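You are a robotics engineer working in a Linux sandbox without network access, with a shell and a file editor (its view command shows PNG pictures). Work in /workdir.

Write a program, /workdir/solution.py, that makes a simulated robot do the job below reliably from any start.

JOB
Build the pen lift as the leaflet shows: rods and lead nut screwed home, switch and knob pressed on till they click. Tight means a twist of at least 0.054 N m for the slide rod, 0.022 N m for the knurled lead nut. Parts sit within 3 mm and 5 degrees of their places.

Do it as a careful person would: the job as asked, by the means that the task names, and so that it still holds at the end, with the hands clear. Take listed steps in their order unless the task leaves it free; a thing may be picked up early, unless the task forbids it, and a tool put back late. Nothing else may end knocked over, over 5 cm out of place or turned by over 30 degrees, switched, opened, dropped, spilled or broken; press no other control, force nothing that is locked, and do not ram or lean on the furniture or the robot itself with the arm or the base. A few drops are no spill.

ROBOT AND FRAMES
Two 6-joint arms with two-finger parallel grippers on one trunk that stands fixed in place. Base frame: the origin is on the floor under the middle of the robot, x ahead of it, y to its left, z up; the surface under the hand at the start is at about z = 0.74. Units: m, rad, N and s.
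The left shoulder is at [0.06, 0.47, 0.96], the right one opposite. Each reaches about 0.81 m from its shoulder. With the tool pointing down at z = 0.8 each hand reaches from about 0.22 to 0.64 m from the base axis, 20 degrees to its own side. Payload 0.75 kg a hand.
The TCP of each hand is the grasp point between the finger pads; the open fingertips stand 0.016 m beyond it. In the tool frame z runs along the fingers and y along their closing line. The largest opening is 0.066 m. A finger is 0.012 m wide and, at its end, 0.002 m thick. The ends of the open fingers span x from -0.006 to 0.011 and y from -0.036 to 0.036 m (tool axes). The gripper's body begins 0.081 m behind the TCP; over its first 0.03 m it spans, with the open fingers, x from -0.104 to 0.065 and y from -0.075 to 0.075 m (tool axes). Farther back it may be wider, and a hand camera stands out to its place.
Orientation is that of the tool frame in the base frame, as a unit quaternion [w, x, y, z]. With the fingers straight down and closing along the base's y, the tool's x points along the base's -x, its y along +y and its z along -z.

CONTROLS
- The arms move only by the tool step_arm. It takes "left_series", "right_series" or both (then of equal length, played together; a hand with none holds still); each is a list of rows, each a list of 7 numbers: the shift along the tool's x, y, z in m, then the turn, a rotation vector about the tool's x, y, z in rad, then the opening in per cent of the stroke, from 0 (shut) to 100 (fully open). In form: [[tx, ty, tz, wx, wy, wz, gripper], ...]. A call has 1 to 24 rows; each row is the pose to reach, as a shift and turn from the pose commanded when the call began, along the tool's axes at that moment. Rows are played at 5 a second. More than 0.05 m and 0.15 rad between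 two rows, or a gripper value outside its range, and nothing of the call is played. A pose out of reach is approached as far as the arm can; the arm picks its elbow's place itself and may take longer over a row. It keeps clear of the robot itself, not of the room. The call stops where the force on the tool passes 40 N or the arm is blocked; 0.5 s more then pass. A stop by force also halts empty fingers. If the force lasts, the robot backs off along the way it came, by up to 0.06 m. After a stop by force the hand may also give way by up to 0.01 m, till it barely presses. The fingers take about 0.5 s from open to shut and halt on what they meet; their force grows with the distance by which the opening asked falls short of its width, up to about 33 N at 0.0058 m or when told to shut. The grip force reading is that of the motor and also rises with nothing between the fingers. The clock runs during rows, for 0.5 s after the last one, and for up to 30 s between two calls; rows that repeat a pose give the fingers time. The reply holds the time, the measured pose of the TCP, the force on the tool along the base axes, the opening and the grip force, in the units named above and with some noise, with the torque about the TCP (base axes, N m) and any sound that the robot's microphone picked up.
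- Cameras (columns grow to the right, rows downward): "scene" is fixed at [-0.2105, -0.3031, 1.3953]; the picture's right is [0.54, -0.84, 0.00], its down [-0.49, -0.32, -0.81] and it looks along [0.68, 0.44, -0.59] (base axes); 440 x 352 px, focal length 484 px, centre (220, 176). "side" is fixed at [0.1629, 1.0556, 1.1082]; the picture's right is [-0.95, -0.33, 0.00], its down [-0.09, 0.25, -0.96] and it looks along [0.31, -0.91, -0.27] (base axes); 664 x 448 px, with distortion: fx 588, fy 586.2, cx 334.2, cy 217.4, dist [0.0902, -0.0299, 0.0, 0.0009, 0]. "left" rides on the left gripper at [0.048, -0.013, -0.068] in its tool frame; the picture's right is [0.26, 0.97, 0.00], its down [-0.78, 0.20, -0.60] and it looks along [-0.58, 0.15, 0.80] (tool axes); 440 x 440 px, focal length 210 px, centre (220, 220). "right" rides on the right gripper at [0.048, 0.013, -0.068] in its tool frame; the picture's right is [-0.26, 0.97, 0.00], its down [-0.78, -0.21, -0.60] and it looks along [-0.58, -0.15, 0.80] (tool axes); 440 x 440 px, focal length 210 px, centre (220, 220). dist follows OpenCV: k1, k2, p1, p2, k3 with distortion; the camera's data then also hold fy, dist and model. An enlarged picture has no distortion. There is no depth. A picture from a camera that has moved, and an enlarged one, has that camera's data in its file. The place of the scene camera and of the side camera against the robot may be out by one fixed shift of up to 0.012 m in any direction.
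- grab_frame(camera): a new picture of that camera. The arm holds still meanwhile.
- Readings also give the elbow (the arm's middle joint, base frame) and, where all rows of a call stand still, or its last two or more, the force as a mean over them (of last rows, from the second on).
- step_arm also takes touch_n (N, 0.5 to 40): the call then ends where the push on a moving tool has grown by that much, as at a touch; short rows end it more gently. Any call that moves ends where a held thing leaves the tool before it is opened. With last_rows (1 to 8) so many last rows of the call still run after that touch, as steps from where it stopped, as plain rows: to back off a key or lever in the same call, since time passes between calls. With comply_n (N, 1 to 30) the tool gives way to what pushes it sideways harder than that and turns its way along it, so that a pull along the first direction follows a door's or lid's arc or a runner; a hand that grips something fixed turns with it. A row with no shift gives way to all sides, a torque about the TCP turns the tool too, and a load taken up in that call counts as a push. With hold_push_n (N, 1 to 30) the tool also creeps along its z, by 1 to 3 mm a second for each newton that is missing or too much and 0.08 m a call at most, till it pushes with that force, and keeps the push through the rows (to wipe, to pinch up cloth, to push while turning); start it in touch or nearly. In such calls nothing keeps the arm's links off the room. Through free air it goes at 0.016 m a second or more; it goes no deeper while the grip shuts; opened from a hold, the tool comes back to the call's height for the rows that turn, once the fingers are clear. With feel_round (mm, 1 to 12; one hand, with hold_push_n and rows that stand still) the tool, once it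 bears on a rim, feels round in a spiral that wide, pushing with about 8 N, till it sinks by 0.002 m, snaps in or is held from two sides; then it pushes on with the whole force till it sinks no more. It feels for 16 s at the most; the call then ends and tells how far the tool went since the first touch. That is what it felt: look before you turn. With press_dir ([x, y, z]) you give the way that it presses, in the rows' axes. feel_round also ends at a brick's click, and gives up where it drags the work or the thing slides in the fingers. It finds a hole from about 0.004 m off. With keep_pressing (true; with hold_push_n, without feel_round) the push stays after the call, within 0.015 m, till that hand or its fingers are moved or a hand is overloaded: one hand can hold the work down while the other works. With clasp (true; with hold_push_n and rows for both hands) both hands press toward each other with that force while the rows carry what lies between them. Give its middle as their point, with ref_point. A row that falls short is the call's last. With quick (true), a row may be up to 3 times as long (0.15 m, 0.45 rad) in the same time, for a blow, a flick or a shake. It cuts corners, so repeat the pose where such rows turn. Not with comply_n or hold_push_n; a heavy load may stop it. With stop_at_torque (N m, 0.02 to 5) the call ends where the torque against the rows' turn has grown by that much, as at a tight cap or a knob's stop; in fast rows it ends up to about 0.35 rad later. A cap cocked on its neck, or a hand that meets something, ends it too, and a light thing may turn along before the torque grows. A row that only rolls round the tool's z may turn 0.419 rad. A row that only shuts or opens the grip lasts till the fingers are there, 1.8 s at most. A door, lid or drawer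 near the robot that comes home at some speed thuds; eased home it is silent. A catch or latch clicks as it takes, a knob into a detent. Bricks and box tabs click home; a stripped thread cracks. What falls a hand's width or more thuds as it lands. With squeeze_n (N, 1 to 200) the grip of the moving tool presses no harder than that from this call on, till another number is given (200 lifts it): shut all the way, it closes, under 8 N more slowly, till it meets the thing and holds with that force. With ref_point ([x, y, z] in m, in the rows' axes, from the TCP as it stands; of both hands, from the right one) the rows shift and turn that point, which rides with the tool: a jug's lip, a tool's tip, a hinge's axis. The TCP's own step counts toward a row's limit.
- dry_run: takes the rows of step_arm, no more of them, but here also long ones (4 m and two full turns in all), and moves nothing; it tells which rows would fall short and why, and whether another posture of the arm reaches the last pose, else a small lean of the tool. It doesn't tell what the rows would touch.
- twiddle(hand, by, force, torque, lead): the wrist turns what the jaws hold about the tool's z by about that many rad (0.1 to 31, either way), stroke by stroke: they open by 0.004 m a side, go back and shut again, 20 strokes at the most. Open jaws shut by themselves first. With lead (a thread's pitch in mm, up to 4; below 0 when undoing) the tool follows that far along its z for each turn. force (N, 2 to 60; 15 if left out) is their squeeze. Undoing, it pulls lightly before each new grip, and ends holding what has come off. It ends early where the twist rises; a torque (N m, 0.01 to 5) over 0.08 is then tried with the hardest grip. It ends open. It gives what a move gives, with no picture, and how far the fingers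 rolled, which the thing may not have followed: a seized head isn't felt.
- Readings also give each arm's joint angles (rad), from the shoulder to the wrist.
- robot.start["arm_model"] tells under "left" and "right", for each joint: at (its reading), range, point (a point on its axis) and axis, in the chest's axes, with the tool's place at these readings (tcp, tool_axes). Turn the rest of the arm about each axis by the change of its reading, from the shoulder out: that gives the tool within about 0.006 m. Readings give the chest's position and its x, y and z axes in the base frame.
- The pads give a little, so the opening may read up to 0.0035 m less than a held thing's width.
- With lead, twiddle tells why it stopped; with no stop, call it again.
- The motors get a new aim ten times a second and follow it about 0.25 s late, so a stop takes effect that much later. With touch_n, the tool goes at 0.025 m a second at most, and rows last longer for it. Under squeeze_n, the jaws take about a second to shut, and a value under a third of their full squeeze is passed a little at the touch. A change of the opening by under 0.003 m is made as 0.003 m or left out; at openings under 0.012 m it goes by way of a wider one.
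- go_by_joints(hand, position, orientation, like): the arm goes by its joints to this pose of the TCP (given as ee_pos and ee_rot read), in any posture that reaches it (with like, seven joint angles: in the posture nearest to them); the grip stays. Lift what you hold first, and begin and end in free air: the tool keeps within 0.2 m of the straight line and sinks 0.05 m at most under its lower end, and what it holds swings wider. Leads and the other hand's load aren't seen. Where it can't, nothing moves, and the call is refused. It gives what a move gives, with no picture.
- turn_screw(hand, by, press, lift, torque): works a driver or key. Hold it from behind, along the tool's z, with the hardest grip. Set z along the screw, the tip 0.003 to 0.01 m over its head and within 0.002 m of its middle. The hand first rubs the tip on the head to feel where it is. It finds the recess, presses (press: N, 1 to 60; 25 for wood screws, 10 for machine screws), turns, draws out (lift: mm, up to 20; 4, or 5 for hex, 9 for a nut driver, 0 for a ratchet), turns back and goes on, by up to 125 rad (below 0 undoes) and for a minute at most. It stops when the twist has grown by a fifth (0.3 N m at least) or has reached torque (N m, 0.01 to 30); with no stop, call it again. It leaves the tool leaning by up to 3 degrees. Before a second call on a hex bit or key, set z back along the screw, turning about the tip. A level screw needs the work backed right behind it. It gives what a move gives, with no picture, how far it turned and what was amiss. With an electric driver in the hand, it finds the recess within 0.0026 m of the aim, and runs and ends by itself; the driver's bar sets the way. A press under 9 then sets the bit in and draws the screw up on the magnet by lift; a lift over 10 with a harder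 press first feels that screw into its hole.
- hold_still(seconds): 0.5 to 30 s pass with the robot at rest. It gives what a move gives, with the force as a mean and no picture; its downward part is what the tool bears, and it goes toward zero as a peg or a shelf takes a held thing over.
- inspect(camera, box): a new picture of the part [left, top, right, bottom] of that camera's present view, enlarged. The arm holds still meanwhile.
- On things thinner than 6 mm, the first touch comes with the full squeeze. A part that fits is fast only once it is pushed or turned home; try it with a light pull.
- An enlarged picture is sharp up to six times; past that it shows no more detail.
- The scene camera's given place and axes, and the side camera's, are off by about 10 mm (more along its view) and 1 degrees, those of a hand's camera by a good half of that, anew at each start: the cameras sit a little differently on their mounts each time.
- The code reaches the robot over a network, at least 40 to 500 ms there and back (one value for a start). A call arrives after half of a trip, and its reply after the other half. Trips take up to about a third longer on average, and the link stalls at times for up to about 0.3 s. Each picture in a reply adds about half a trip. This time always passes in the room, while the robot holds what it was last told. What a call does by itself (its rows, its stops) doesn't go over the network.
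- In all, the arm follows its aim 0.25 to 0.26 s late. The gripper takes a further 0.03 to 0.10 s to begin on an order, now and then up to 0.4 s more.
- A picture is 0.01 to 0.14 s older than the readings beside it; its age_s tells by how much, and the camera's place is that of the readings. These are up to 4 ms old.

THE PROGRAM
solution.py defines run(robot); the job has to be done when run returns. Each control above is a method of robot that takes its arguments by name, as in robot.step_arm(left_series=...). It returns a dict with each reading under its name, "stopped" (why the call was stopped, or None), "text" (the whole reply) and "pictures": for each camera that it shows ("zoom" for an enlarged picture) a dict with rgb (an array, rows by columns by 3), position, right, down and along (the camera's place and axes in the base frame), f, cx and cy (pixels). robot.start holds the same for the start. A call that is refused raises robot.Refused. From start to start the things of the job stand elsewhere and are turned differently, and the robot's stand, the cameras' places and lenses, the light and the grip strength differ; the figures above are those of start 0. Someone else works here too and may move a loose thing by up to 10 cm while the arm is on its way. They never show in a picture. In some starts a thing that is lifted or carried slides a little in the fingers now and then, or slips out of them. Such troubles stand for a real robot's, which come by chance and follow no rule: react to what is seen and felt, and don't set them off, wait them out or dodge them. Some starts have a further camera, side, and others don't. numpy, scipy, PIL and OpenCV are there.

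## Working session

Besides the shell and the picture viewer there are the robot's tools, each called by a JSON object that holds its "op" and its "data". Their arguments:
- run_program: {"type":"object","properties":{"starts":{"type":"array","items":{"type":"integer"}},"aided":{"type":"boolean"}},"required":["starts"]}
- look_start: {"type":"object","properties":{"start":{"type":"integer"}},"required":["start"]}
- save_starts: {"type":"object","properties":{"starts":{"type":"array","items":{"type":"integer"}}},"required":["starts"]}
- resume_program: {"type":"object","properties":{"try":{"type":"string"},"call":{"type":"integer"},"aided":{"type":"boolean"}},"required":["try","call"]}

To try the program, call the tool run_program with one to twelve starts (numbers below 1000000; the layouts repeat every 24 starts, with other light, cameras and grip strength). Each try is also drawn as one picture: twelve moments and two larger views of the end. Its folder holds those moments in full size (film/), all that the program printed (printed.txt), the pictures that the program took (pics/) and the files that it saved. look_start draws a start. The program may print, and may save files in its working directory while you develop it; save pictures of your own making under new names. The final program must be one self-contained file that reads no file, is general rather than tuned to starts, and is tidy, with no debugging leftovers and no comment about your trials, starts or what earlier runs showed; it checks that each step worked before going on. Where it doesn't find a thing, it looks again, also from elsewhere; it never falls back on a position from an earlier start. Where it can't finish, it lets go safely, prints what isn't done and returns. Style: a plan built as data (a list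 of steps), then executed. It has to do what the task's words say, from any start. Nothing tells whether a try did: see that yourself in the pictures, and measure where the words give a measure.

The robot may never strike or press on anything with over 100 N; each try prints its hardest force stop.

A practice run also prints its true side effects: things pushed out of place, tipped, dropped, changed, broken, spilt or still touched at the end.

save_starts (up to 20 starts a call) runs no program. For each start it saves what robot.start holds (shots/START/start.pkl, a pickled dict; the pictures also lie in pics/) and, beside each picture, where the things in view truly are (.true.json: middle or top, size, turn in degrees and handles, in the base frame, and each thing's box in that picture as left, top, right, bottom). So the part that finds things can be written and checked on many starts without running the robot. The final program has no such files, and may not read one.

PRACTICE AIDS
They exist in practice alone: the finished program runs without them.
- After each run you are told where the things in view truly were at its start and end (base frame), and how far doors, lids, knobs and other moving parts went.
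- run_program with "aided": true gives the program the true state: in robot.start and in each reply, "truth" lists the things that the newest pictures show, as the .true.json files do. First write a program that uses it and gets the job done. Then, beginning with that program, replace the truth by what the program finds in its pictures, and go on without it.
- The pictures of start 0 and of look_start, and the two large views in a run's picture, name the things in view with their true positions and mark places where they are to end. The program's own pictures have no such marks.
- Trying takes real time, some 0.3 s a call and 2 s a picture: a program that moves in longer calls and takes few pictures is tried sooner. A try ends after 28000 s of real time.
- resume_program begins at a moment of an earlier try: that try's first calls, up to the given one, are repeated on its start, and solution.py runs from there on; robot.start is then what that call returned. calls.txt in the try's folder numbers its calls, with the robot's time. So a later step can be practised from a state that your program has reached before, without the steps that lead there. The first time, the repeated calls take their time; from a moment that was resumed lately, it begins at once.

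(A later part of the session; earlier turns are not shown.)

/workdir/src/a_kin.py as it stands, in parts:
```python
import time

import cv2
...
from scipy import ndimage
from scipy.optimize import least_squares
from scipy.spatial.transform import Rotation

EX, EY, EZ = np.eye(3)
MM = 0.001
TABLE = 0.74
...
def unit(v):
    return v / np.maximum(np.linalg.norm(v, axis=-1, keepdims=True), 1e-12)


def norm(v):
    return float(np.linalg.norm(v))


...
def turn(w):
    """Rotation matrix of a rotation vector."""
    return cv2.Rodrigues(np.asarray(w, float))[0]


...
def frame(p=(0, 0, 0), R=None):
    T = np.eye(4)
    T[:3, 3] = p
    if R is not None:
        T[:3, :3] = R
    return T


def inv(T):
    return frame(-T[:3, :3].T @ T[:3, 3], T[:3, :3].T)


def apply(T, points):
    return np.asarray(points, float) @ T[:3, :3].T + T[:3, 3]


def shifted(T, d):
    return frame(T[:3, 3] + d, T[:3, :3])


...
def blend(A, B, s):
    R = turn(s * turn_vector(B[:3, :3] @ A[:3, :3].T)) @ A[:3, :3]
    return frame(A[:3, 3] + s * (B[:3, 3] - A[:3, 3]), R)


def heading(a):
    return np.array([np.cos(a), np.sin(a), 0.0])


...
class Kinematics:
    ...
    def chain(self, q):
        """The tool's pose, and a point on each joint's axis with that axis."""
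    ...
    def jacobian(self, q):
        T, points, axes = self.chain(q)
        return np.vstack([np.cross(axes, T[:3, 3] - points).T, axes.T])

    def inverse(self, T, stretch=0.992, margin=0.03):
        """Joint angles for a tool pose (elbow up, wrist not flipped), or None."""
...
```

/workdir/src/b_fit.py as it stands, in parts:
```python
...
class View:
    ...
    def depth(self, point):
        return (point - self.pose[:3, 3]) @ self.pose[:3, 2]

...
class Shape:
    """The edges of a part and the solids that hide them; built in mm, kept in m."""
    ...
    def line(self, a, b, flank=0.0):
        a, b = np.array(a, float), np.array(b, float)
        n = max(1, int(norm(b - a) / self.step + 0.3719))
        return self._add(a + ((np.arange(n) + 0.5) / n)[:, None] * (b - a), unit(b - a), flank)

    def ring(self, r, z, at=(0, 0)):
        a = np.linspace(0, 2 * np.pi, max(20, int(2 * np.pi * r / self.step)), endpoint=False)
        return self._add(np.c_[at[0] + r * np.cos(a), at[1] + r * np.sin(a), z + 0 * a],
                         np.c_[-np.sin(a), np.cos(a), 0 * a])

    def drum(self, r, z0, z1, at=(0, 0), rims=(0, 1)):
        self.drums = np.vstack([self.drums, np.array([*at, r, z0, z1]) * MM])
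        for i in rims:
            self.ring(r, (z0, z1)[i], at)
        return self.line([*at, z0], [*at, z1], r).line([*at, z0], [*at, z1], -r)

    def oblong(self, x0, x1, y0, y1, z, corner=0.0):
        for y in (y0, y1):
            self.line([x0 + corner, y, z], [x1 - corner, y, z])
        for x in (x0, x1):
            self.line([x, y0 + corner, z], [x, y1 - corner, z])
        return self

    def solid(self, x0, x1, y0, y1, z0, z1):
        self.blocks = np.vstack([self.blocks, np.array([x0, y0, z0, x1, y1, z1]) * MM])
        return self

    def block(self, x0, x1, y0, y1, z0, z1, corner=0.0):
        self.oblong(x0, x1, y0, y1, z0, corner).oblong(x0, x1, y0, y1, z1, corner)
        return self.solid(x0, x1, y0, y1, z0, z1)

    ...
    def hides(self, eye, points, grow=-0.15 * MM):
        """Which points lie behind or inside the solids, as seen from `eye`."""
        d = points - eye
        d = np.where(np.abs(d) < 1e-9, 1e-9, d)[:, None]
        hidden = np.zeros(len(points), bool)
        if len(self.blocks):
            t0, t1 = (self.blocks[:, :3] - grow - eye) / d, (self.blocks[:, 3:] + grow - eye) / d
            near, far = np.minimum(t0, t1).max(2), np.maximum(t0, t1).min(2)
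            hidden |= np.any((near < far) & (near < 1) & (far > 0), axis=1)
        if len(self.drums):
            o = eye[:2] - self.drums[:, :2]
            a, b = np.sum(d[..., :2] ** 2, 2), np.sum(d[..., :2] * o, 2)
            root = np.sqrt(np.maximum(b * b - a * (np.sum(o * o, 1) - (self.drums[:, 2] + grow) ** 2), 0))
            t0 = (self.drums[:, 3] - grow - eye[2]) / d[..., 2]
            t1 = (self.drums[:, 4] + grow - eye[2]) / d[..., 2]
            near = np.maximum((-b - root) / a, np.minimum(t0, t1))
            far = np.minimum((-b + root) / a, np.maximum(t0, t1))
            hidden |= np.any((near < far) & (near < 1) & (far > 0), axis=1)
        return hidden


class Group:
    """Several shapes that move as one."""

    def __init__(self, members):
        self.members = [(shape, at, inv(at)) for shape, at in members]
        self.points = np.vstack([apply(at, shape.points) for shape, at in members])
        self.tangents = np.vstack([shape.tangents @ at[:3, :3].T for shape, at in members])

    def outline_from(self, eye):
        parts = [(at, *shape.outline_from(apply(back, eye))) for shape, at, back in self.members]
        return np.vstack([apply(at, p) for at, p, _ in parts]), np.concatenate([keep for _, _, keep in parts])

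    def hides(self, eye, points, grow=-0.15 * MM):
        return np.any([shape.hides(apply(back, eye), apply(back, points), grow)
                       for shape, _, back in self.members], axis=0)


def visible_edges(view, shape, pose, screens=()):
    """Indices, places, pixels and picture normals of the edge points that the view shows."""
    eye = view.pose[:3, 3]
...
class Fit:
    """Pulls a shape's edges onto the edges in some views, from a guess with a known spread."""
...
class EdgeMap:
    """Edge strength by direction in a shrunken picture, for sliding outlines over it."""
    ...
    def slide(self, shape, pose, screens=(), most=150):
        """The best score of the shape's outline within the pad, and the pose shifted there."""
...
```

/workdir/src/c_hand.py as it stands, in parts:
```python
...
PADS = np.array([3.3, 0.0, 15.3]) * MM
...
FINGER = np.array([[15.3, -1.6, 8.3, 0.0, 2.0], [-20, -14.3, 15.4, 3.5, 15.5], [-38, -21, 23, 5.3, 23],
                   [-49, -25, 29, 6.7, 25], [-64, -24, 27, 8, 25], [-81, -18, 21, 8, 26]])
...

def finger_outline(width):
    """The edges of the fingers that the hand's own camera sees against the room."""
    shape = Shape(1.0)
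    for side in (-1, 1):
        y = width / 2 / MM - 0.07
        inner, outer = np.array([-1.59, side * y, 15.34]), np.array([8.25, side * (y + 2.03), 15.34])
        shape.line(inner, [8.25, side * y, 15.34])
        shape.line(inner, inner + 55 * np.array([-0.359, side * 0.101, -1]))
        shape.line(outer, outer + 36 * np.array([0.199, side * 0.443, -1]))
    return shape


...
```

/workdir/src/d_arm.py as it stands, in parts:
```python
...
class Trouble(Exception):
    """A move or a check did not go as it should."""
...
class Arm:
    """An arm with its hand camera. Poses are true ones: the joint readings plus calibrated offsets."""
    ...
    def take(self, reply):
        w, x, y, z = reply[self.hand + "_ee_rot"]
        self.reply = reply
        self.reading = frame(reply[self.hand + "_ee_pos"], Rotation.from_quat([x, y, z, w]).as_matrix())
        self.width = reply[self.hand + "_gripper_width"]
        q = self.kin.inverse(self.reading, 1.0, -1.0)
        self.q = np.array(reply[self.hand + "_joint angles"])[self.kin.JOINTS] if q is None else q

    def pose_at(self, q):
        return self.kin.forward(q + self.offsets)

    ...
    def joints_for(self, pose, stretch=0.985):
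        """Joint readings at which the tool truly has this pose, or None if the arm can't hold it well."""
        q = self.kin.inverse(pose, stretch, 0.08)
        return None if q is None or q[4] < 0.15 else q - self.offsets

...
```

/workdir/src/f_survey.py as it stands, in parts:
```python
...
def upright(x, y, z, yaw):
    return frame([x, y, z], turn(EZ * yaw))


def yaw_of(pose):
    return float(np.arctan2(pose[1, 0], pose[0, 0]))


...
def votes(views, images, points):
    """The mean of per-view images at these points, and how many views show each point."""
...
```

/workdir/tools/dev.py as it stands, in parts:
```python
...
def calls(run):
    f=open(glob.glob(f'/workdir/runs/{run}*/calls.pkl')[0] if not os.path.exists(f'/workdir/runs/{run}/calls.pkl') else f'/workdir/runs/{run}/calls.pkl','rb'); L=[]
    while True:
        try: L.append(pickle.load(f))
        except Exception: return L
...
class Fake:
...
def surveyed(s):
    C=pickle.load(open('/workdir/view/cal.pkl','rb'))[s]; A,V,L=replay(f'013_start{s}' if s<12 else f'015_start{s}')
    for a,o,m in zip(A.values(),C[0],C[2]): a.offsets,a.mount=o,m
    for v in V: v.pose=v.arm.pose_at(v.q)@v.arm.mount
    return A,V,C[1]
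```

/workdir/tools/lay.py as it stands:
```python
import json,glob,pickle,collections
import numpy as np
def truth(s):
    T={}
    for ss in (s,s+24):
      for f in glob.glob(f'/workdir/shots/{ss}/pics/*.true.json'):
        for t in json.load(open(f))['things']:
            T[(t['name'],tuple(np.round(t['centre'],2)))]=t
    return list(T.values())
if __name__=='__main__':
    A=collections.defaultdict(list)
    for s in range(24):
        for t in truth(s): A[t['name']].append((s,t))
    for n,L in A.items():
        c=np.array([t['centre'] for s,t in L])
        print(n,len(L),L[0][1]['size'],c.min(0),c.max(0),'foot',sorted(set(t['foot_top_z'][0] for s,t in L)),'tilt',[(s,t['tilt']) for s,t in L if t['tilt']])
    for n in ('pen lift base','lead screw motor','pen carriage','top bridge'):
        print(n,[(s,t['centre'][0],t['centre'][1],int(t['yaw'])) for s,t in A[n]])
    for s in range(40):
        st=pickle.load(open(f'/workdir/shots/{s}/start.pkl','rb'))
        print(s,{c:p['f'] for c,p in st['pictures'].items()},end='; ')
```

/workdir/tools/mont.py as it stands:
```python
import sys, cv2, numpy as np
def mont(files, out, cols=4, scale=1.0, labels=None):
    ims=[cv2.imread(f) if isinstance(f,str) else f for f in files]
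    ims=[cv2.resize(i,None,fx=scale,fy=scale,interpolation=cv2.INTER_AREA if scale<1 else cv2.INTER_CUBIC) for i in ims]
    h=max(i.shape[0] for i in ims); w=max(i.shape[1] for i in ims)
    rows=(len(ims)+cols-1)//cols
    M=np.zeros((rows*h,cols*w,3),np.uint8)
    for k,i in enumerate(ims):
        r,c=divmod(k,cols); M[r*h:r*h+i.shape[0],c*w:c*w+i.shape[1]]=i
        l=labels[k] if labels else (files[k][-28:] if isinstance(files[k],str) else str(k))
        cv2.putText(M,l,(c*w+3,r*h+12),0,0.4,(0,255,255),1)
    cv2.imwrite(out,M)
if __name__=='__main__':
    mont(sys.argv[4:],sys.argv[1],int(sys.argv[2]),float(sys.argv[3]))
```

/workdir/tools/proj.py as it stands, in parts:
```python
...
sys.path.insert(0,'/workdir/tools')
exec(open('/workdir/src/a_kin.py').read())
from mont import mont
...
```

```bash
cd /workdir && python3 - <<'E'
import re
s=open('src/b_fit.py').read()
s=s.replace('''            hidden |= np.any((near < far) & (near < 1) & (far > 0), axis=1)
        return hidden

''','''            hidden |= np.any((near < far) & (near < 1) & (far > 0), axis=1)
        return hidden

    @cached_property
    def bounds(self):
        x, y, r, z0, z1 = self.drums.T
        boxes = np.vstack([self.blocks, np.c_[x - r, y - r, z0, x + r, y + r, z1]])
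        return np.array([boxes[:, :3].min(0), boxes[:, 3:].max(0)])

    def distance(self, points):
        """Signed distance of each point from the solids."""
        p = points[:, None]
        beyond = [np.maximum(self.blocks[:, :3] - p, p - self.blocks[:, 3:]),
                  np.stack([np.linalg.norm(p[..., :2] - self.drums[:, :2], axis=2) - self.drums[:, 2],
                            np.maximum(self.drums[:, 3] - p[..., 2], p[..., 2] - self.drums[:, 4])], -1)]
        return np.hstack([np.linalg.norm(np.maximum(b, 0), axis=2) + np.minimum(b.max(2), 0) for b in beyond]).min(1)

    @cached_property
    def skin(self):
        """Points spread over the surface of the solids."""
        points = [box_skin(block[:3], block[3:], 7 * MM) for block in self.blocks]
        for x, y, r, z0, z1 in self.drums:
            points += [[x, y, z] + r * heading(a) for z in np.linspace(z0, z1, 2 + int((z1 - z0) / 0.012))
                       for a in np.linspace(0, 2 * np.pi, 4 * int(1 + r / 0.004), endpoint=False)]
        return np.vstack(points)


def box_skin(low, high, step):
    grid = np.stack(np.meshgrid(*[np.linspace(a, b, 2 + int((b - a) / step)) for a, b in zip(low, high)]), -1)
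    return grid[np.any((grid == low) | (grid == high), axis=-1)]

''')
s+='''

def best_fit(views, shape, guesses, doubt, pad=8 * MM, screens=(), pivot=None, keep=3, cell=0.7 * MM):
    """Slide each guessed pose over the first view, refine the likeliest ones and return the best fit."""
    view = views[0]
    pixel = max(view.depth(apply(guesses[0], shape.points.mean(0) if pivot is None else pivot)), 0.05) / view.f
    edges = EdgeMap(view, pixel / cell, pad / pixel)
    starts = sorted(((*edges.slide(shape, guess, screens), guess) for guess in guesses), key=lambda s: -s[0])
    fits = [Fit(views, shape, guess, doubt, start, 2 * cell, screens, pivot) for _, start, guess in starts[:keep]]
    return max(fits, key=lambda fit: fit.support * min(fit.count, 40))
'''
open('src/b_fit.py','w').write(s)
s=open('src/a_kin.py').read()
s=s.replace('import time\n','import time  #D\nfrom functools import cached_property, lru_cache\n').replace('from scipy.optimize import least_squares\n','')
open('src/a_kin.py','w').write(s)
s=open('src/c_hand.py').read()
s=s.replace('''def finger_outline(width):''','''@lru_cache
def hand_cloud(width_mm):
    """Balls (x, y, z, radius) that cover the hand, with a margin that grows away from the fingertips."""
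    points = []
    for z in (15.3, 11, 6, 0, -7, -14, -22, -30, -39, -49, -60, -71):
        x0, x1, y0, y1 = (np.interp(-z, -FINGER[:, 0], column) for column in FINGER.T[1:])
        ring = box_skin([x0, y0 + width_mm / 2], [x1, y1 + width_mm / 2], 4 + (15.3 - z) / 12)
        points += [np.c_[ring * [1, side], np.full(len(ring), z)] for side in (-1, 1)]
    for low, high in (([-22, -75, -110], [25, 75, -77]), ([-84, -22, -110], [66, 22, -82]),
                      ([-106, -22, -135], [-50, 22, -96]), ([44, -25, -92], [68, 25, -68])):
        points.append(box_skin(low, high, 13))
    points = np.vstack(points)
    margin = 0.05 * np.linalg.norm(points - [3.3, 0, 15.3], axis=1) * np.clip((15.3 - points[:, 2]) / 60, 0, 1)
    return np.vstack([np.c_[points, margin], [[0, 0, z, 52] for z in (-130, -165, -200)]]) * MM


def finger_outline(width):''')
open('src/c_hand.py','w').write(s)
s=open('src/d_arm.py').read()
s=s.replace("None if q is None or q[4] < 0.15 else","None if q is None or q[4] < 0.2 or abs(q[3]) > 2.0 else")
open('src/d_arm.py','w').write(s)
E
cat > src/e_parts.py <<'E'


# ---------------------------------------------------------------- the things of the job (sizes in mm)

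BOARD_TOP = 9 * MM
ROD_X, ROD_Y = 52.0, 10.0
SEAT_X, PEN_Y = 26.3, -42.0
HOLDERS = {"rod": [(70.5, 76), (5, 76)], "pen": [(72, 12)]}


def board_shape():
    return Shape(6.0).block(-109.8, 109.8, -109.8, 109.8, 0, 9, corner=2)


def holder_board_shape():
    shape = board_shape()
    for at in HOLDERS["rod"]:
        shape.drum(11.35, 9, 44.4, at)
    return shape.drum(12, 9, 51.5, HOLDERS["pen"][0])


def leaflet_shape():
    return Shape(8.0).oblong(-210, 210, 0, 300, 0).solid(-212, 212, -2, 302, -60, 0)


def base_shape():
    shape = Shape(3.0).oblong(-84.7, 84.7, -54.7, 54.7, 13.8, 2).oblong(-85, 85, -55, 55, 0, 2)
    shape.solid(-84.8, 84.8, -54.8, 54.8, 0, 13.8)
    for x in (-ROD_X, ROD_X):
        shape.drum(10.6, 13.8, 30, (x, ROD_Y)).ring(4.45, 30, (x, ROD_Y))
    shape.block(-25.6, 25.6, ROD_Y - 25.6, ROD_Y + 25.6, 13.8, 21.4, 1)
    return shape.oblong(-21.5, 21.5, ROD_Y - 21.5, ROD_Y + 21.5, 21.4, 1)


def motor_shape():
    shape = Shape().oblong(-21, 21, -21, 21, 0, 4).oblong(-21, 21, -21, 21, 38, 4)
    shape.solid(-21, 21, -17, 17, 0, 38).solid(-17, 17, -21, 21, 0, 38)
    for x, y in ((1, 1), (1, -1), (-1, 1), (-1, -1)):
        shape.line([21 * x, 17 * y, 38], [17 * x, 21 * y, 38]).ring(1.6, 38, (15.6 * x, 15.6 * y), 8)
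        shape.line([21 * x, 17 * y, 0], [21 * x, 17 * y, 38]).line([17 * x, 21 * y, 0], [17 * x, 21 * y, 38])
    return shape.drum(11, 38, 40, rims=(1,)).drum(4, 40, 104, rims=()).drum(3, 104, 153.5, rims=(1,))


def rod_shape():
    shape = Shape().drum(3, 0, 8, rims=(0,)).drum(4.97, 8, 112)
    return shape.drum(3.4, 112, 121.3, rims=(1,)).ring(1.9, 123)


def pen_shape():
    shape = Shape().drum(1, 0, 12, rims=()).drum(5.5, 12, 66, rims=(0,))
    return shape.drum(7.85, 66, 69).drum(5.5, 69, 108, rims=(1,))


def carriage_shape():
    shape = Shape(2.5).block(-70, 70, -15, 15, 0, 16, 2).solid(-11.9, 11.9, -55.9, -14, 0, 16.2)
    for z in (0, 16.2):
        shape.line([-10, -55.9, z], [10, -55.9, z])
        for x in (-11.9, 11.9):
            shape.line([x, -54, z], [x, -16, z])
    shape.ring(9.85, 16, (-ROD_X, 0)).ring(9.85, 16, (ROD_X, 0)).ring(4.7, 16).ring(5.8, 16.2, (0, PEN_Y))
    return shape.oblong(SEAT_X - 7.7, SEAT_X + 7.7, -12.4, 12.4, 19.3)


def bridge_shape():
    shape = Shape(2.5).block(-65, 65, -13.9, 13.9, 0, 12, 2).ring(9.9, 12, least=60).ring(4, 0)
    for z in (0, 12):
        shape.ring(3.8, z, (-ROD_X, 0)).ring(3.8, z, (ROD_X, 0))
    return shape


def switch_shape():
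    shape = Shape(1.2).block(-6, 6, -9.9, 9.9, 0, 14.9, 0.5).drum(2.2, 14.9, 18.4)
    for x, y in ((1, 1), (1, -1), (-1, 1), (-1, -1)):
        shape.line([6 * x, 9.9 * y, 0], [6 * x, 9.9 * y, 14.9])
    return shape


def tube(r, height, *rings):
    shape = Shape(1.2).drum(r, 0, height)
    for ring in rings:
        shape.ring(ring, 0).ring(ring, height)
    return shape


class Kind:
    """A kind of part. It looks the same `folds` times a turn (0: round), and also upside down if it `flips`.

    Each pinch is the point between the fingertips, the heading of the closing line and the width there.
    """

    def __init__(self, name, shape, pinches, folds=0, flips=False):
        self.name, self.shape, self.folds, self.flips = name, shape, folds, flips
        self.pinches = [(np.array(point) * MM, heading(a), width * MM) for point, a, width in pinches]
        self.middle = shape.bounds.mean(0)
        self.radius = norm(np.ptp(shape.bounds, axis=0)) / 2
        self.height = shape.bounds[1, 2]


def all_round(width, *heights):
    return [((0, 0, z), a, width) for z in heights for a in np.arange(12) * np.pi / 12]


MOTOR = Kind("motor", motor_shape(), all_round(8, 82), folds=1)
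ROD = Kind("slide rod", rod_shape(), all_round(10, 94))
SLEEVE = Kind("stop sleeve", tube(9, 34, 5.4), all_round(18, 20), flips=True)
CARRIAGE = Kind("carriage", carriage_shape(), [((x, 0, 6), np.pi / 2, 30) for x in (-22, 22)], folds=1)
BUSH = Kind("linear bearing", tube(9.5, 29, 8.0), all_round(19, 18), flips=True)
NUT = Kind("lead nut", Shape(1.2).drum(10.8, 0, 11).drum(6.2, 11, 16).ring(4.3, 16).ring(4.3, 0), all_round(21.6, 4))
SWITCH = Kind("switch", switch_shape(), [((0, 0, 7), np.pi / 2, 19.8), ((0, 0, 7), 0, 12)], folds=2)
BUMPER = Kind("bumper", tube(11, 10, 6.5), all_round(22, 4), flips=True)
BRIDGE = Kind("bridge", bridge_shape(), [((x, 0, 4), np.pi / 2, 27.8) for x in (0, -15, 15)], folds=2)
BEARING = Kind("red bearing", tube(9.5, 8, 8.03, 5.32, 3.85), all_round(19, 3), flips=True)
KNOB = Kind("knob", Shape(1.2).drum(13.2, 0, 15.5).drum(12, 15.5, 17, rims=(1,)).ring(3.6, 0), all_round(26.4, 5))
PEN = Kind("pen", pen_shape(), all_round(11, 90))
WEIGHT = Kind("weight", tube(12.5, 15, 6.5), all_round(25, 5), flips=True)
BASE = Kind("base", base_shape(), [], folds=1)
E
sed -i 's/def ring(self, r, z, at=(0, 0)):/def ring(self, r, z, at=(0, 0), least=20):/; s/max(20, int(2 \* np.pi \* r/max(least, int(2 * np.pi * r/' src/b_fit.py
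cat > /tmp/a.py <<'E'
exec(open('/workdir/tools/dev.py').read())
ims=[]
for b in (0,1):
  for z in (9,15):
    acc=[]
    for s in range(0,24,2):
        A,V,P=surveyed(s)
        X,Y=np.meshgrid(np.arange(-115,115,.5),np.arange(115,-115,-.5)); pts=apply(P[b],np.stack([X,Y,0*X+z],-1)*MM)
        m,c=votes(V[1::2],[v.smooth for v in V[1::2]],pts); m[c==0]=np.nan; acc.append(m/np.nanmedian(m)*130)
    im=np.clip(np.nan_to_num(np.nanmedian(acc,0)),0,255).astype(np.uint8)[:,:,::-1].copy()
    for x in range(-100,101,20):
        for y in range(-100,101,20): cv2.circle(im,(2*(x+115),2*(115-y)),1,(0,0,255) if x*y==0 else (255,0,0),-1)
    ims.append(im)
mont(ims,'view/m.png',4,1.0)
E
rm -f view/m.png; python3 /tmp/a.py
```

```text
(no output)
```

View /workdir/view/m.png

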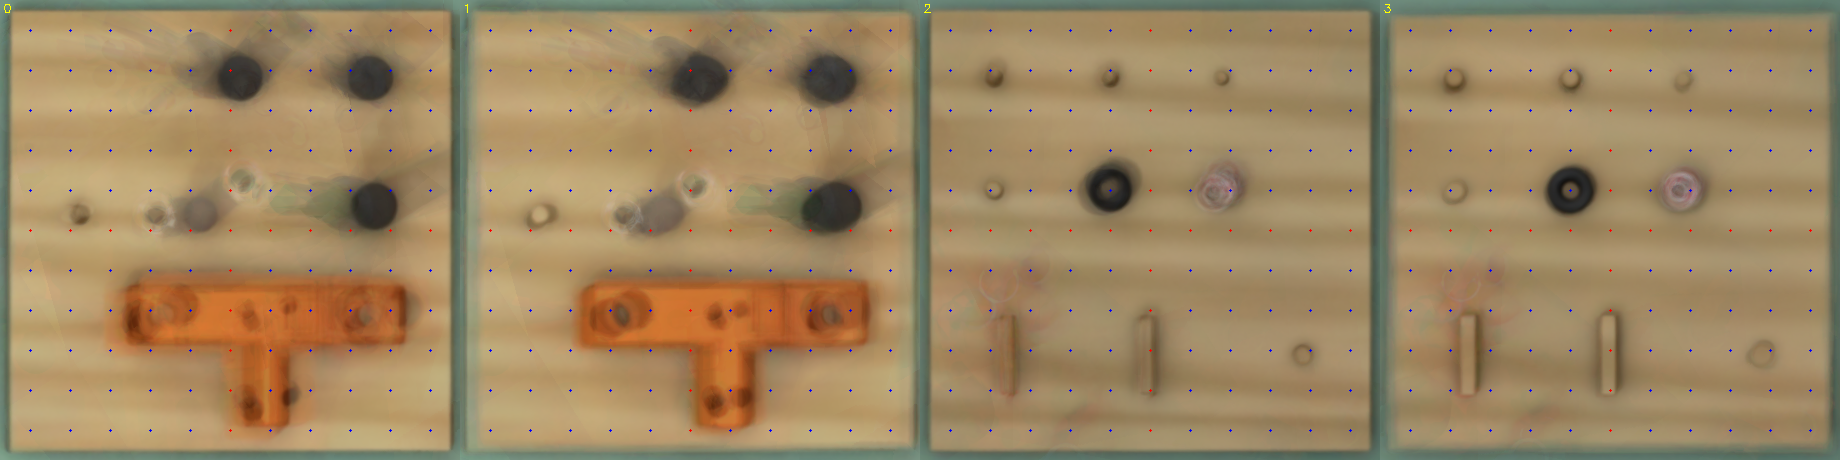

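```bash
cd /workdir && python3 - <<'E'
s=open('src/e_parts.py').read()
s=s.replace('''    return shape.drum(12, 9, 51.5, HOLDERS["pen"][0])
''','''    return shape.drum(12, 9, 51.5, HOLDERS["pen"][0]).drum(4.5, 9, 17, (-75, 8)).drum(4.5, 9, 17, (-15, 8))


def peg_board_shape():
    shape = board_shape().solid(-75, -67, -82, -42, 9, 15.5).solid(-5, 3, -82, -42, 9, 15.5)
    for x, y, top in ((-78, 77, 16), (-20, 77, 16), (36, 77, 13), (-78, 20, 13), (-20, 20, 13), (36, 20, 14),
                      (76, -62, 13)):
        shape.drum(4.7, 9, top, (x, y), rims=())
    return shape
''')
open('src/e_parts.py','w').write(s)
E
cat > /tmp/a.py <<'E'
exec(open('/workdir/tools/dev.py').read())
# joint stiffness from torque readings vs aim error
for run in ('012_start0','013_start3','015_start14'):
    L=calls(run); a=Arm(Fake(L[0][3]),'left'); aim=None; X=[];Y=[]
    for n,t,kw,r in L[1:]:
        if n=='go_by_joints' and kw['hand']=='left':
            w,x,y,z=kw['orientation']; aim=frame(kw['position'],Rotation.from_quat([x,y,z,w]).as_matrix())
        elif n=='step_arm' and 'left_series' in kw and aim is not None:
            s=kw['left_series'][-1]; aim=aim@frame(s[:3],turn(s[3:6]))
        else: continue
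        a.take(r); X.append(a.kin.inverse(aim,1,-1)-a.q); Y.append(a.kin.jacobian(a.q).T@np.r_[r['left_ft_force'],r['left_torque']])
    X,Y=np.array(X),np.array(Y)
    print(len(X),[(round(np.polyfit(X[:,j],Y[:,j],1)[0]),round(np.corrcoef(X[:,j],Y[:,j])[0,1].item(),2)) for j in range(6)],Y.std(0),X.std(0)*1e3)
E
python3 /tmp/a.py
```

```text
201 [(-83, -0.47), (-1, -0.01), (-373, -0.87), (9, 0.16), (259, 0.54), (-2, -0.26)] [0.48 1.86 4.12 0.19 2.68 0.03] [ 2.7  19.44  9.63  3.4   5.6   4.65]
11 [(-22, -0.16), (81, 0.82), (-433, -0.94), (10, 0.19), (379, 0.43), (-2, -0.35)] [0.42 1.37 4.72 0.21 3.35 0.03] [ 3.06 13.92 10.26  3.76  3.8   4.16]
12 [(-31, -0.24), (58, 0.86), (-755, -0.83), (13, 0.2), (-388, -0.41), (-3, -0.32)] [0.41 1.09 4.21 0.22 3.21 0.04] [ 3.14 16.18  4.64  3.23  3.39  4.97]
```

```bash
cd /workdir && cat > src/g_bench.py <<'E'


# ---------------------------------------------------------------- what stands where, and free ways between it

class Thing:
    """A part: loose on the table, in a hand (`hold`, tool frame) or fitted (`seat`, the base's frame)."""

    def __init__(self, kind, pose):
        self.kind, self.pose = kind, pose
        self.hold = self.seat = None

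    @property
    def middle(self):
        return apply(self.pose, self.kind.middle)


def balls_at(pose, balls):
    return np.c_[apply(pose, balls[:, :3]), balls[:, 3] if balls.shape[1] > 3 else np.zeros(len(balls))]


def arm_balls(arm, q, width, thin=1):
    """Balls that cover the hand and the forearm."""
    T, points, _ = arm.kin.chain(q + arm.offsets)
    forearm = np.c_[np.linspace(points[2], points[3], 7), np.full(7, 0.05)]
    return np.vstack([balls_at(T, hand_cloud(round(width / MM))[::-thin]), forearm])


class Bench:
    def __init__(self):
        self.level = TABLE
        self.fixtures = []
        self.things = []
        self.base = None

    def move_base(self, pose):
        self.base.pose = pose
        for thing in self.fitted():
            thing.pose = pose @ thing.seat

    def fitted(self, kind=None):
        return [t for t in self.things if t.seat is not None and kind in (None, t.kind)]

    def loose(self, kind=None):
        return [t for t in self.things if t.seat is None and t.hold is None and kind in (None, t.kind)]

    def solids(self, *skip):
        return self.fixtures + [(t.kind.shape, t.pose) for t in self.things if t.hold is None and t not in skip]

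    def gaps(self, balls, *skip, far=0.03, table=True):
        """How far each ball is from the nearest obstacle, up to `far`."""
        gaps = np.minimum(balls[:, 2] - balls[:, 3] - self.level if table else np.full(len(balls), far), far)
        index = np.flatnonzero(balls[:, 2] < self.level + 0.35)
        points, reach = balls[index, :3], balls[index, 3] + far
        for shape, pose in self.solids(*skip):
            low, high = shape.bounds
            middle, half = apply(pose, (low + high) / 2), np.abs(pose[:3, :3]) @ (high - low) / 2
            near = np.flatnonzero(np.abs(points[:, 1] - middle[1]) < half[1] + reach)
            near = near[(np.abs(points[near] - middle) - half).max(1) < reach[near]]
            if len(near):
                distance = shape.distance(apply(inv(pose), points[near])) - reach[near] + far
                gaps[index[near]] = np.minimum(gaps[index[near]], distance)
        return gaps

    def room(self, arm, poses, width, *skip):
        """The hand's least clearance over these tool poses; None if the arm can't reach one of them."""
        path = [arm.joints_for(pose) for pose in poses]
        if any(q is None for q in path) or np.ptp(path, axis=0).max() > 2:
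            return None
        return self.gaps(np.vstack([arm_balls(arm, q, width) for q in path]), *skip, far=0.015).min()

    def route(self, arm, goal, load=None):
        """Joint readings that lead to a tool pose, over whatever stands in the way."""
        ends = arm.q, arm.joints_for(goal)
        if ends[1] is None:
            raise Trouble(f"the {arm.hand} arm can't reach there")
        best = None
        for height in (0, 0.09, 0.14, 0.19, 0.24, 0.29, 0.34):
            vias = [raised(arm, pose, self.level + height) for pose in (arm.pose, goal)]
            corners = [ends[0], *[q for q in vias if q is not None], ends[1]]
            path = np.vstack([np.linspace(a, b, 2 + int(joint_way(b - a) / 0.015))
                              for a, b in zip(corners, corners[1:])])
            balls = [arm_balls(arm, q, arm.width, 3) for q in path]
            if load:
                balls = [np.vstack([b, balls_at(arm.pose_at(q) @ load.hold, load.kind.shape.skin)])
                         for b, q in zip(balls, path)]
            gaps = self.gaps(np.vstack(balls)).reshape(len(path), -1).min(1)
            way = np.r_[0, np.cumsum([joint_way(step) for step in np.diff(path, axis=0)])]
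            wanted = np.minimum(0.022, np.minimum(gaps[0] + 0.08 * way, gaps[-1] + 0.08 * (way[-1] - way)) - 2 * MM)
            lack = max((wanted - gaps).max(), 0)
            if best is None or lack < best[0] - MM:
                best = lack, gaps.min() - min(gaps[0], gaps[-1], 6 * MM), corners
            if lack < MM:
                break
        if best[1] < -3 * MM:
            raise Trouble(f"the {arm.hand} arm has no free way")
        return [q for via in best[2][1:-1] for q in (via, via)] + [ends[1]]


def joint_way(step):
    """About how far the hand's corners travel when the joints make this step."""
    return norm(step * [0.5, 0.45, 0.35, 0.15, 0.2, 0.08])


def raised(arm, pose, z):
    """Joint readings for a tool pose lifted to a height, and drawn in as far as that takes."""
    if z < pose[2, 3] + 0.01:
        return None
    inward = unit((arm.kin.shoulder - pose[:3, 3]) * [1, 1, 0])
    tries = (arm.joints_for(shifted(pose, EZ * (z - pose[2, 3]) + inward * d), 0.975) for d in np.arange(0, 0.2, 0.01))
    return next((q for q in tries if q is not None), None)
E
cat > src/h_plan.py <<'E'


# ---------------------------------------------------------------- the plan

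class Step:
    """One part's way into the pen lift. Heights are those of its underside over the table, in mm.

    It goes on or into the part `guide`, whose top it meets at the first of the `entries`; the others are
    further heights at which it may catch. `finish` is how it is made fast, `pitch` how far the hand may lean
    (degrees), and `fall` how far it may slide down by itself after the fingers have opened.
    """

    def __init__(self, number, kind, x, y, z, guide, entries, finish="release", pitch=30, fall=0):
        self.number, self.kind, self.guide, self.finish = number, kind, guide, finish
        self.seat = frame(np.array([x, ROD_Y + y, z]) * MM)
        self.entries = (np.array(entries) - z) * MM
        self.pitch, self.fall = np.radians(pitch), fall * MM


PLAN = [
    Step(2, MOTOR, 0, 0, 14, BASE, [21.4]),
    Step(3, ROD, ROD_X, 0, 22, BASE, [30], "screw", pitch=0),
    Step(3, ROD, -ROD_X, 0, 22, BASE, [30], "screw", pitch=0),
    Step(4, SLEEVE, ROD_X, 0, 30, ROD, [145, 134], fall=35),
    Step(4, SLEEVE, -ROD_X, 0, 30, ROD, [145, 134], fall=35),
    Step(5, CARRIAGE, 0, 0, 64, MOTOR, [168, 145, 134, 118], fall=20),
    Step(6, BUSH, ROD_X, 0, 68, ROD, [145, 134, 80]),
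    Step(6, BUSH, -ROD_X, 0, 68, ROD, [145, 134, 80]),
    Step(7, NUT, 0, 0, 80, MOTOR, [168, 118], "screw", pitch=0),
    Step(7, SWITCH, SEAT_X, 0, 80, CARRIAGE, [83.5], "press", pitch=10),
    Step(8, BUMPER, ROD_X, 0, 97, ROD, [145, 134], fall=5),
    Step(8, BUMPER, -ROD_X, 0, 97, ROD, [145, 134], fall=5),
    Step(9, BRIDGE, 0, 0, 134, MOTOR, [168, 145], pitch=20),
    Step(10, BEARING, 0, 0, 141, MOTOR, [168, 146], pitch=20, fall=6),
    Step(11, KNOB, 0, 0, 156, MOTOR, [168], "press", pitch=10),
    Step(12, PEN, 0, PEN_Y, 14, CARRIAGE, [80, 68]),
    Step(13, WEIGHT, 0, PEN_Y, 83, PEN, [122], fall=20),
]
E
cat > src/i_grasp.py <<'E'


# ---------------------------------------------------------------- choosing grasps

PITCHES = np.radians([0, 10, -10, 20, -20, 30, -30, 38, -38, 45, -45, 55, -55])
HOVER = 35 * MM


def tilt_of(pose):
    return float(np.arccos(np.clip(pose[2, 2], -1, 1)))


def plainest(kind, pose):
    """Of the poses that look alike, the one with the top highest and, for a round part, a level y axis."""
    if kind.flips and pose[2, 2] < 0:
        pose = pose @ frame(EZ * kind.height, turn(EX * np.pi))
    if kind.folds == 0:
        pose = pose @ frame(R=turn(EZ * np.arctan2(pose[2, 1], pose[2, 0])))
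    return pose


def awkwardness(arm, pose):
    """Grows as the arm gets near its full stretch or the ends of its joints."""
    q = arm.joints_for(pose, 0.997)
    stretch = norm(pose[:3, 3] - pose[:3, 2] * arm.kin.hand - arm.kin.shoulder) / (arm.kin.upper + arm.kin.fore)
    return max(stretch - 0.94, 0) / 0.04 + max(0.5 - q[4], 0) * 3 + 0.2 * abs(q[3]) + max(abs(q[5]) - 2.6, 0) * 3


def tightness(room):
    return max(8 * MM - room, 0) ** 2 / (4 * MM) ** 2


class Grasp:
    """A way to take a part where it lies: the tool's pose, and the part's pose in the tool frame."""

    def __init__(self, arm, thing, pose, width, cost):
        self.arm, self.thing, self.pose, self.width, self.cost = arm, thing, pose, width, cost
        self.hold = inv(pose) @ thing.pose
        self.opening = None
        self.up = unit(EZ - pose[:3, 1] * pose[2, 1])
        self.over = apply(thing.pose, thing.kind.shape.skin)[:, 2].max() - apply(pose, PADS)[2]

    @property
    def hover(self):
        return shifted(self.pose, self.up * max(HOVER, self.over + 18 * MM))

    def is_free(self, bench, *skip):
        """Settles how far the fingers open; False if they have no room."""
        way = [blend(self.pose, self.hover, s) for s in (0, 0.25, 0.6, 1)]
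        for gap in (8 * MM, 5 * MM, 3 * MM):
            room = bench.room(self.arm, way, self.width + 2 * gap, *skip)
            if room is None:
                return False
            if room > 0.4 * MM:
                rooms = [bench.room(self.arm, [shifted(self.pose, EZ * 5 * MM)], width, self.thing, *skip)
                         for width in (self.width, self.width + 2 * gap)]
                if None not in rooms and min(rooms) > (2.5 if gap > 4 * MM else 1) * MM:
                    self.opening = self.width + 2 * gap
                    self.cost += tightness(min(*rooms, gap + 2 * MM))
                    return True
        return False


def grasps_of(arm, thing):
    """All grasps of a part that the arm can reach, the easiest first."""
    found = []
    for point, closing, width in thing.kind.pinches:
        y = thing.pose[:3, :3] @ closing
        if abs(y[2]) > 0.5:
            continue
        z = unit(y * y[2] - EZ)
        tips = apply(thing.pose, point) - EZ * 1.5 * MM * np.sin(tilt_of(thing.pose)) ** 2
        for side in (1, -1):
            for pitch in PITCHES:
                R = np.c_[side * np.cross(y, z), side * y, z] @ turn(EY * pitch)
                pose = frame(tips - R @ PADS + EZ * 3 * MM * abs(np.sin(pitch)) * (point[2] < 5 * MM), R)
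                if arm.joints_for(pose) is not None:
                    found.append(Grasp(arm, thing, pose, width, 2 * abs(pitch) + 4 * abs(y[2]) + awkwardness(arm, pose)))
    return sorted(found, key=lambda grasp: grasp.cost)


def lean_of(hold):
    """How far the hand leans when the part in it is upright."""
    return float(np.arccos(np.clip(-hold[2, 2], -1, 1)))


def way_in(bench, arm, step, hold, width):
    """The best turn of a held part for a step: cost, the part's pose on the base, height of release. Or None."""
    if lean_of(hold) > step.pitch + np.radians(4):
        return None
    best, count = None, step.kind.folds or 16
    for k in range(count):
        seat = step.seat @ frame(R=turn(EZ * 2 * np.pi * k / count))
        home = bench.base.pose @ seat @ inv(hold)
        top = shifted(home, EZ * (step.entries[0] + 12 * MM))
        if arm.joints_for(top) is None:
            continue
        for fall in np.linspace(0, step.fall, 1 + int(np.ceil(step.fall / 0.007))):
            low = shifted(home, EZ * (fall + 3 * MM))
            room = bench.room(arm, [low, blend(low, top, 0.5), top], width + 8 * MM)
            if room is not None and room > 2.5 * MM:
                cost = tightness(room) + awkwardness(arm, top) + fall / 0.02 + 0.3 * abs(seat[0, :3] @ hold[0, :3])
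                if best is None or cost < best[0]:
                    best = cost, seat, fall
                if room > 8 * MM:
                    break
    return best
E
cat > /tmp/a.py <<'E'
exec(open('/workdir/tools/dev.py').read()); exec(open('/workdir/exp/aid.py').read())
for s in map(int,sys.argv[1:]):
    A,V,P=surveyed(s); b=Bench(); b.level=P[0][2,3]; b.fixtures=[(holder_board_shape(),P[0]),(peg_board_shape(),P[1])]
    b.base=Thing(BASE,P[2]); b.base.seat=np.eye(4); b.things=[b.base]+[t for t in things_of(truth(s),b.level) if t.kind is not BASE]
    a=A['left']
    for st in PLAN:
        t0=time.time(); T=b.loose(st.kind)
        if not T: th=Thing(st.kind,upright(.32,.2,b.level,0)); b.things.append(th)
        else: th=T[0]
        G=grasps_of(a,th); out=None; n=0
        for g in G:
            if lean_of(g.hold)<st.pitch+.07 and g.is_free(b):
                n+=1; w=way_in(b,a,st,g.hold,g.width)
                if w: out=(round(g.cost,1),round(np.degrees(np.arcsin(g.hold[0,2]))),round(g.opening*1e3),'in',round(w[0],1),round(w[2]*1e3),'camera at',round(np.degrees(yaw_of(w[1]@inv(g.hold))))); break
                if n>5: break
        print(s,st.kind.name,len(G),n,*(out or ()),round(time.time()-t0,2))
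        th.seat=st.seat; b.move_base(b.base.pose)
E
cat > exp/aid.py <<'E'

NAMES={'pen lift base':BASE,'lead screw motor':MOTOR,'pen carriage':CARRIAGE,'stop sleeve':SLEEVE,'linear bearing':BUSH,'rubber bumper':BUMPER,'top bridge':BRIDGE,
 'red-sealed bearing':BEARING,'plotter pen':PEN,'copper pen weight':WEIGHT,'slide rod':ROD,'knurled lead nut':NUT}
def things_of(tr,level):
    out=[]
    for t in tr:
        k=NAMES[t['name']]; T=upright(*t['centre'][:2],t['foot_top_z'][0]-.74+level,np.radians(t['yaw']))
        if k is CARRIAGE: T=T@frame([0,.0205,0])
        out.append(Thing(k,T)); out[-1].t=t
    return out
E
python3 /tmp/a.py 0
```

```text
0 motor 102 1 0.7 -20 24 in 0.3 0 camera at -135 0.05
0 slide rod 272 1 0.0 0 26 in 0.0 0 camera at -90 0.13
0 slide rod 264 1 0.0 0 26 in 0.0 0 camera at -90 0.11
0 stop sleeve 253 1 0.0 0 34 in 1.8 7 camera at 135 0.23
0 stop sleeve 265 1 0.4 0 34 in 1.8 7 camera at -45 0.23
0 carriage 52 1 0.0 0 46 in 1.1 13 camera at 180 0.03
0 linear bearing 46 1 1.1 -30 35 in 0.2 0 camera at -83 0.07
0 linear bearing 55 1 1.0 -20 35 in 0.2 0 camera at -120 0.09
0 lead nut 140 1 0.4 0 38 in 0.1 0 camera at -90 0.09
0 switch 52 1 0.0 0 36 in 0.3 0 camera at 180 0.02
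0 bumper 146 1 3.4 -10 28 in 0.2 0 camera at -52 0.11
0 bumper 72 1 0.8 -20 38 in 0.1 0 camera at -90 0.08
0 bridge 61 1 0.0 0 44 in 0.3 0 camera at 180 0.02
0 red bearing 39 0 0.02
0 knob 252 1 0.0 0 42 in 0.0 0 camera at -90 0.09
0 pen 274 1 0.0 0 27 in 0.8 0 camera at -90 0.1
0 weight 69 0 0.38
```

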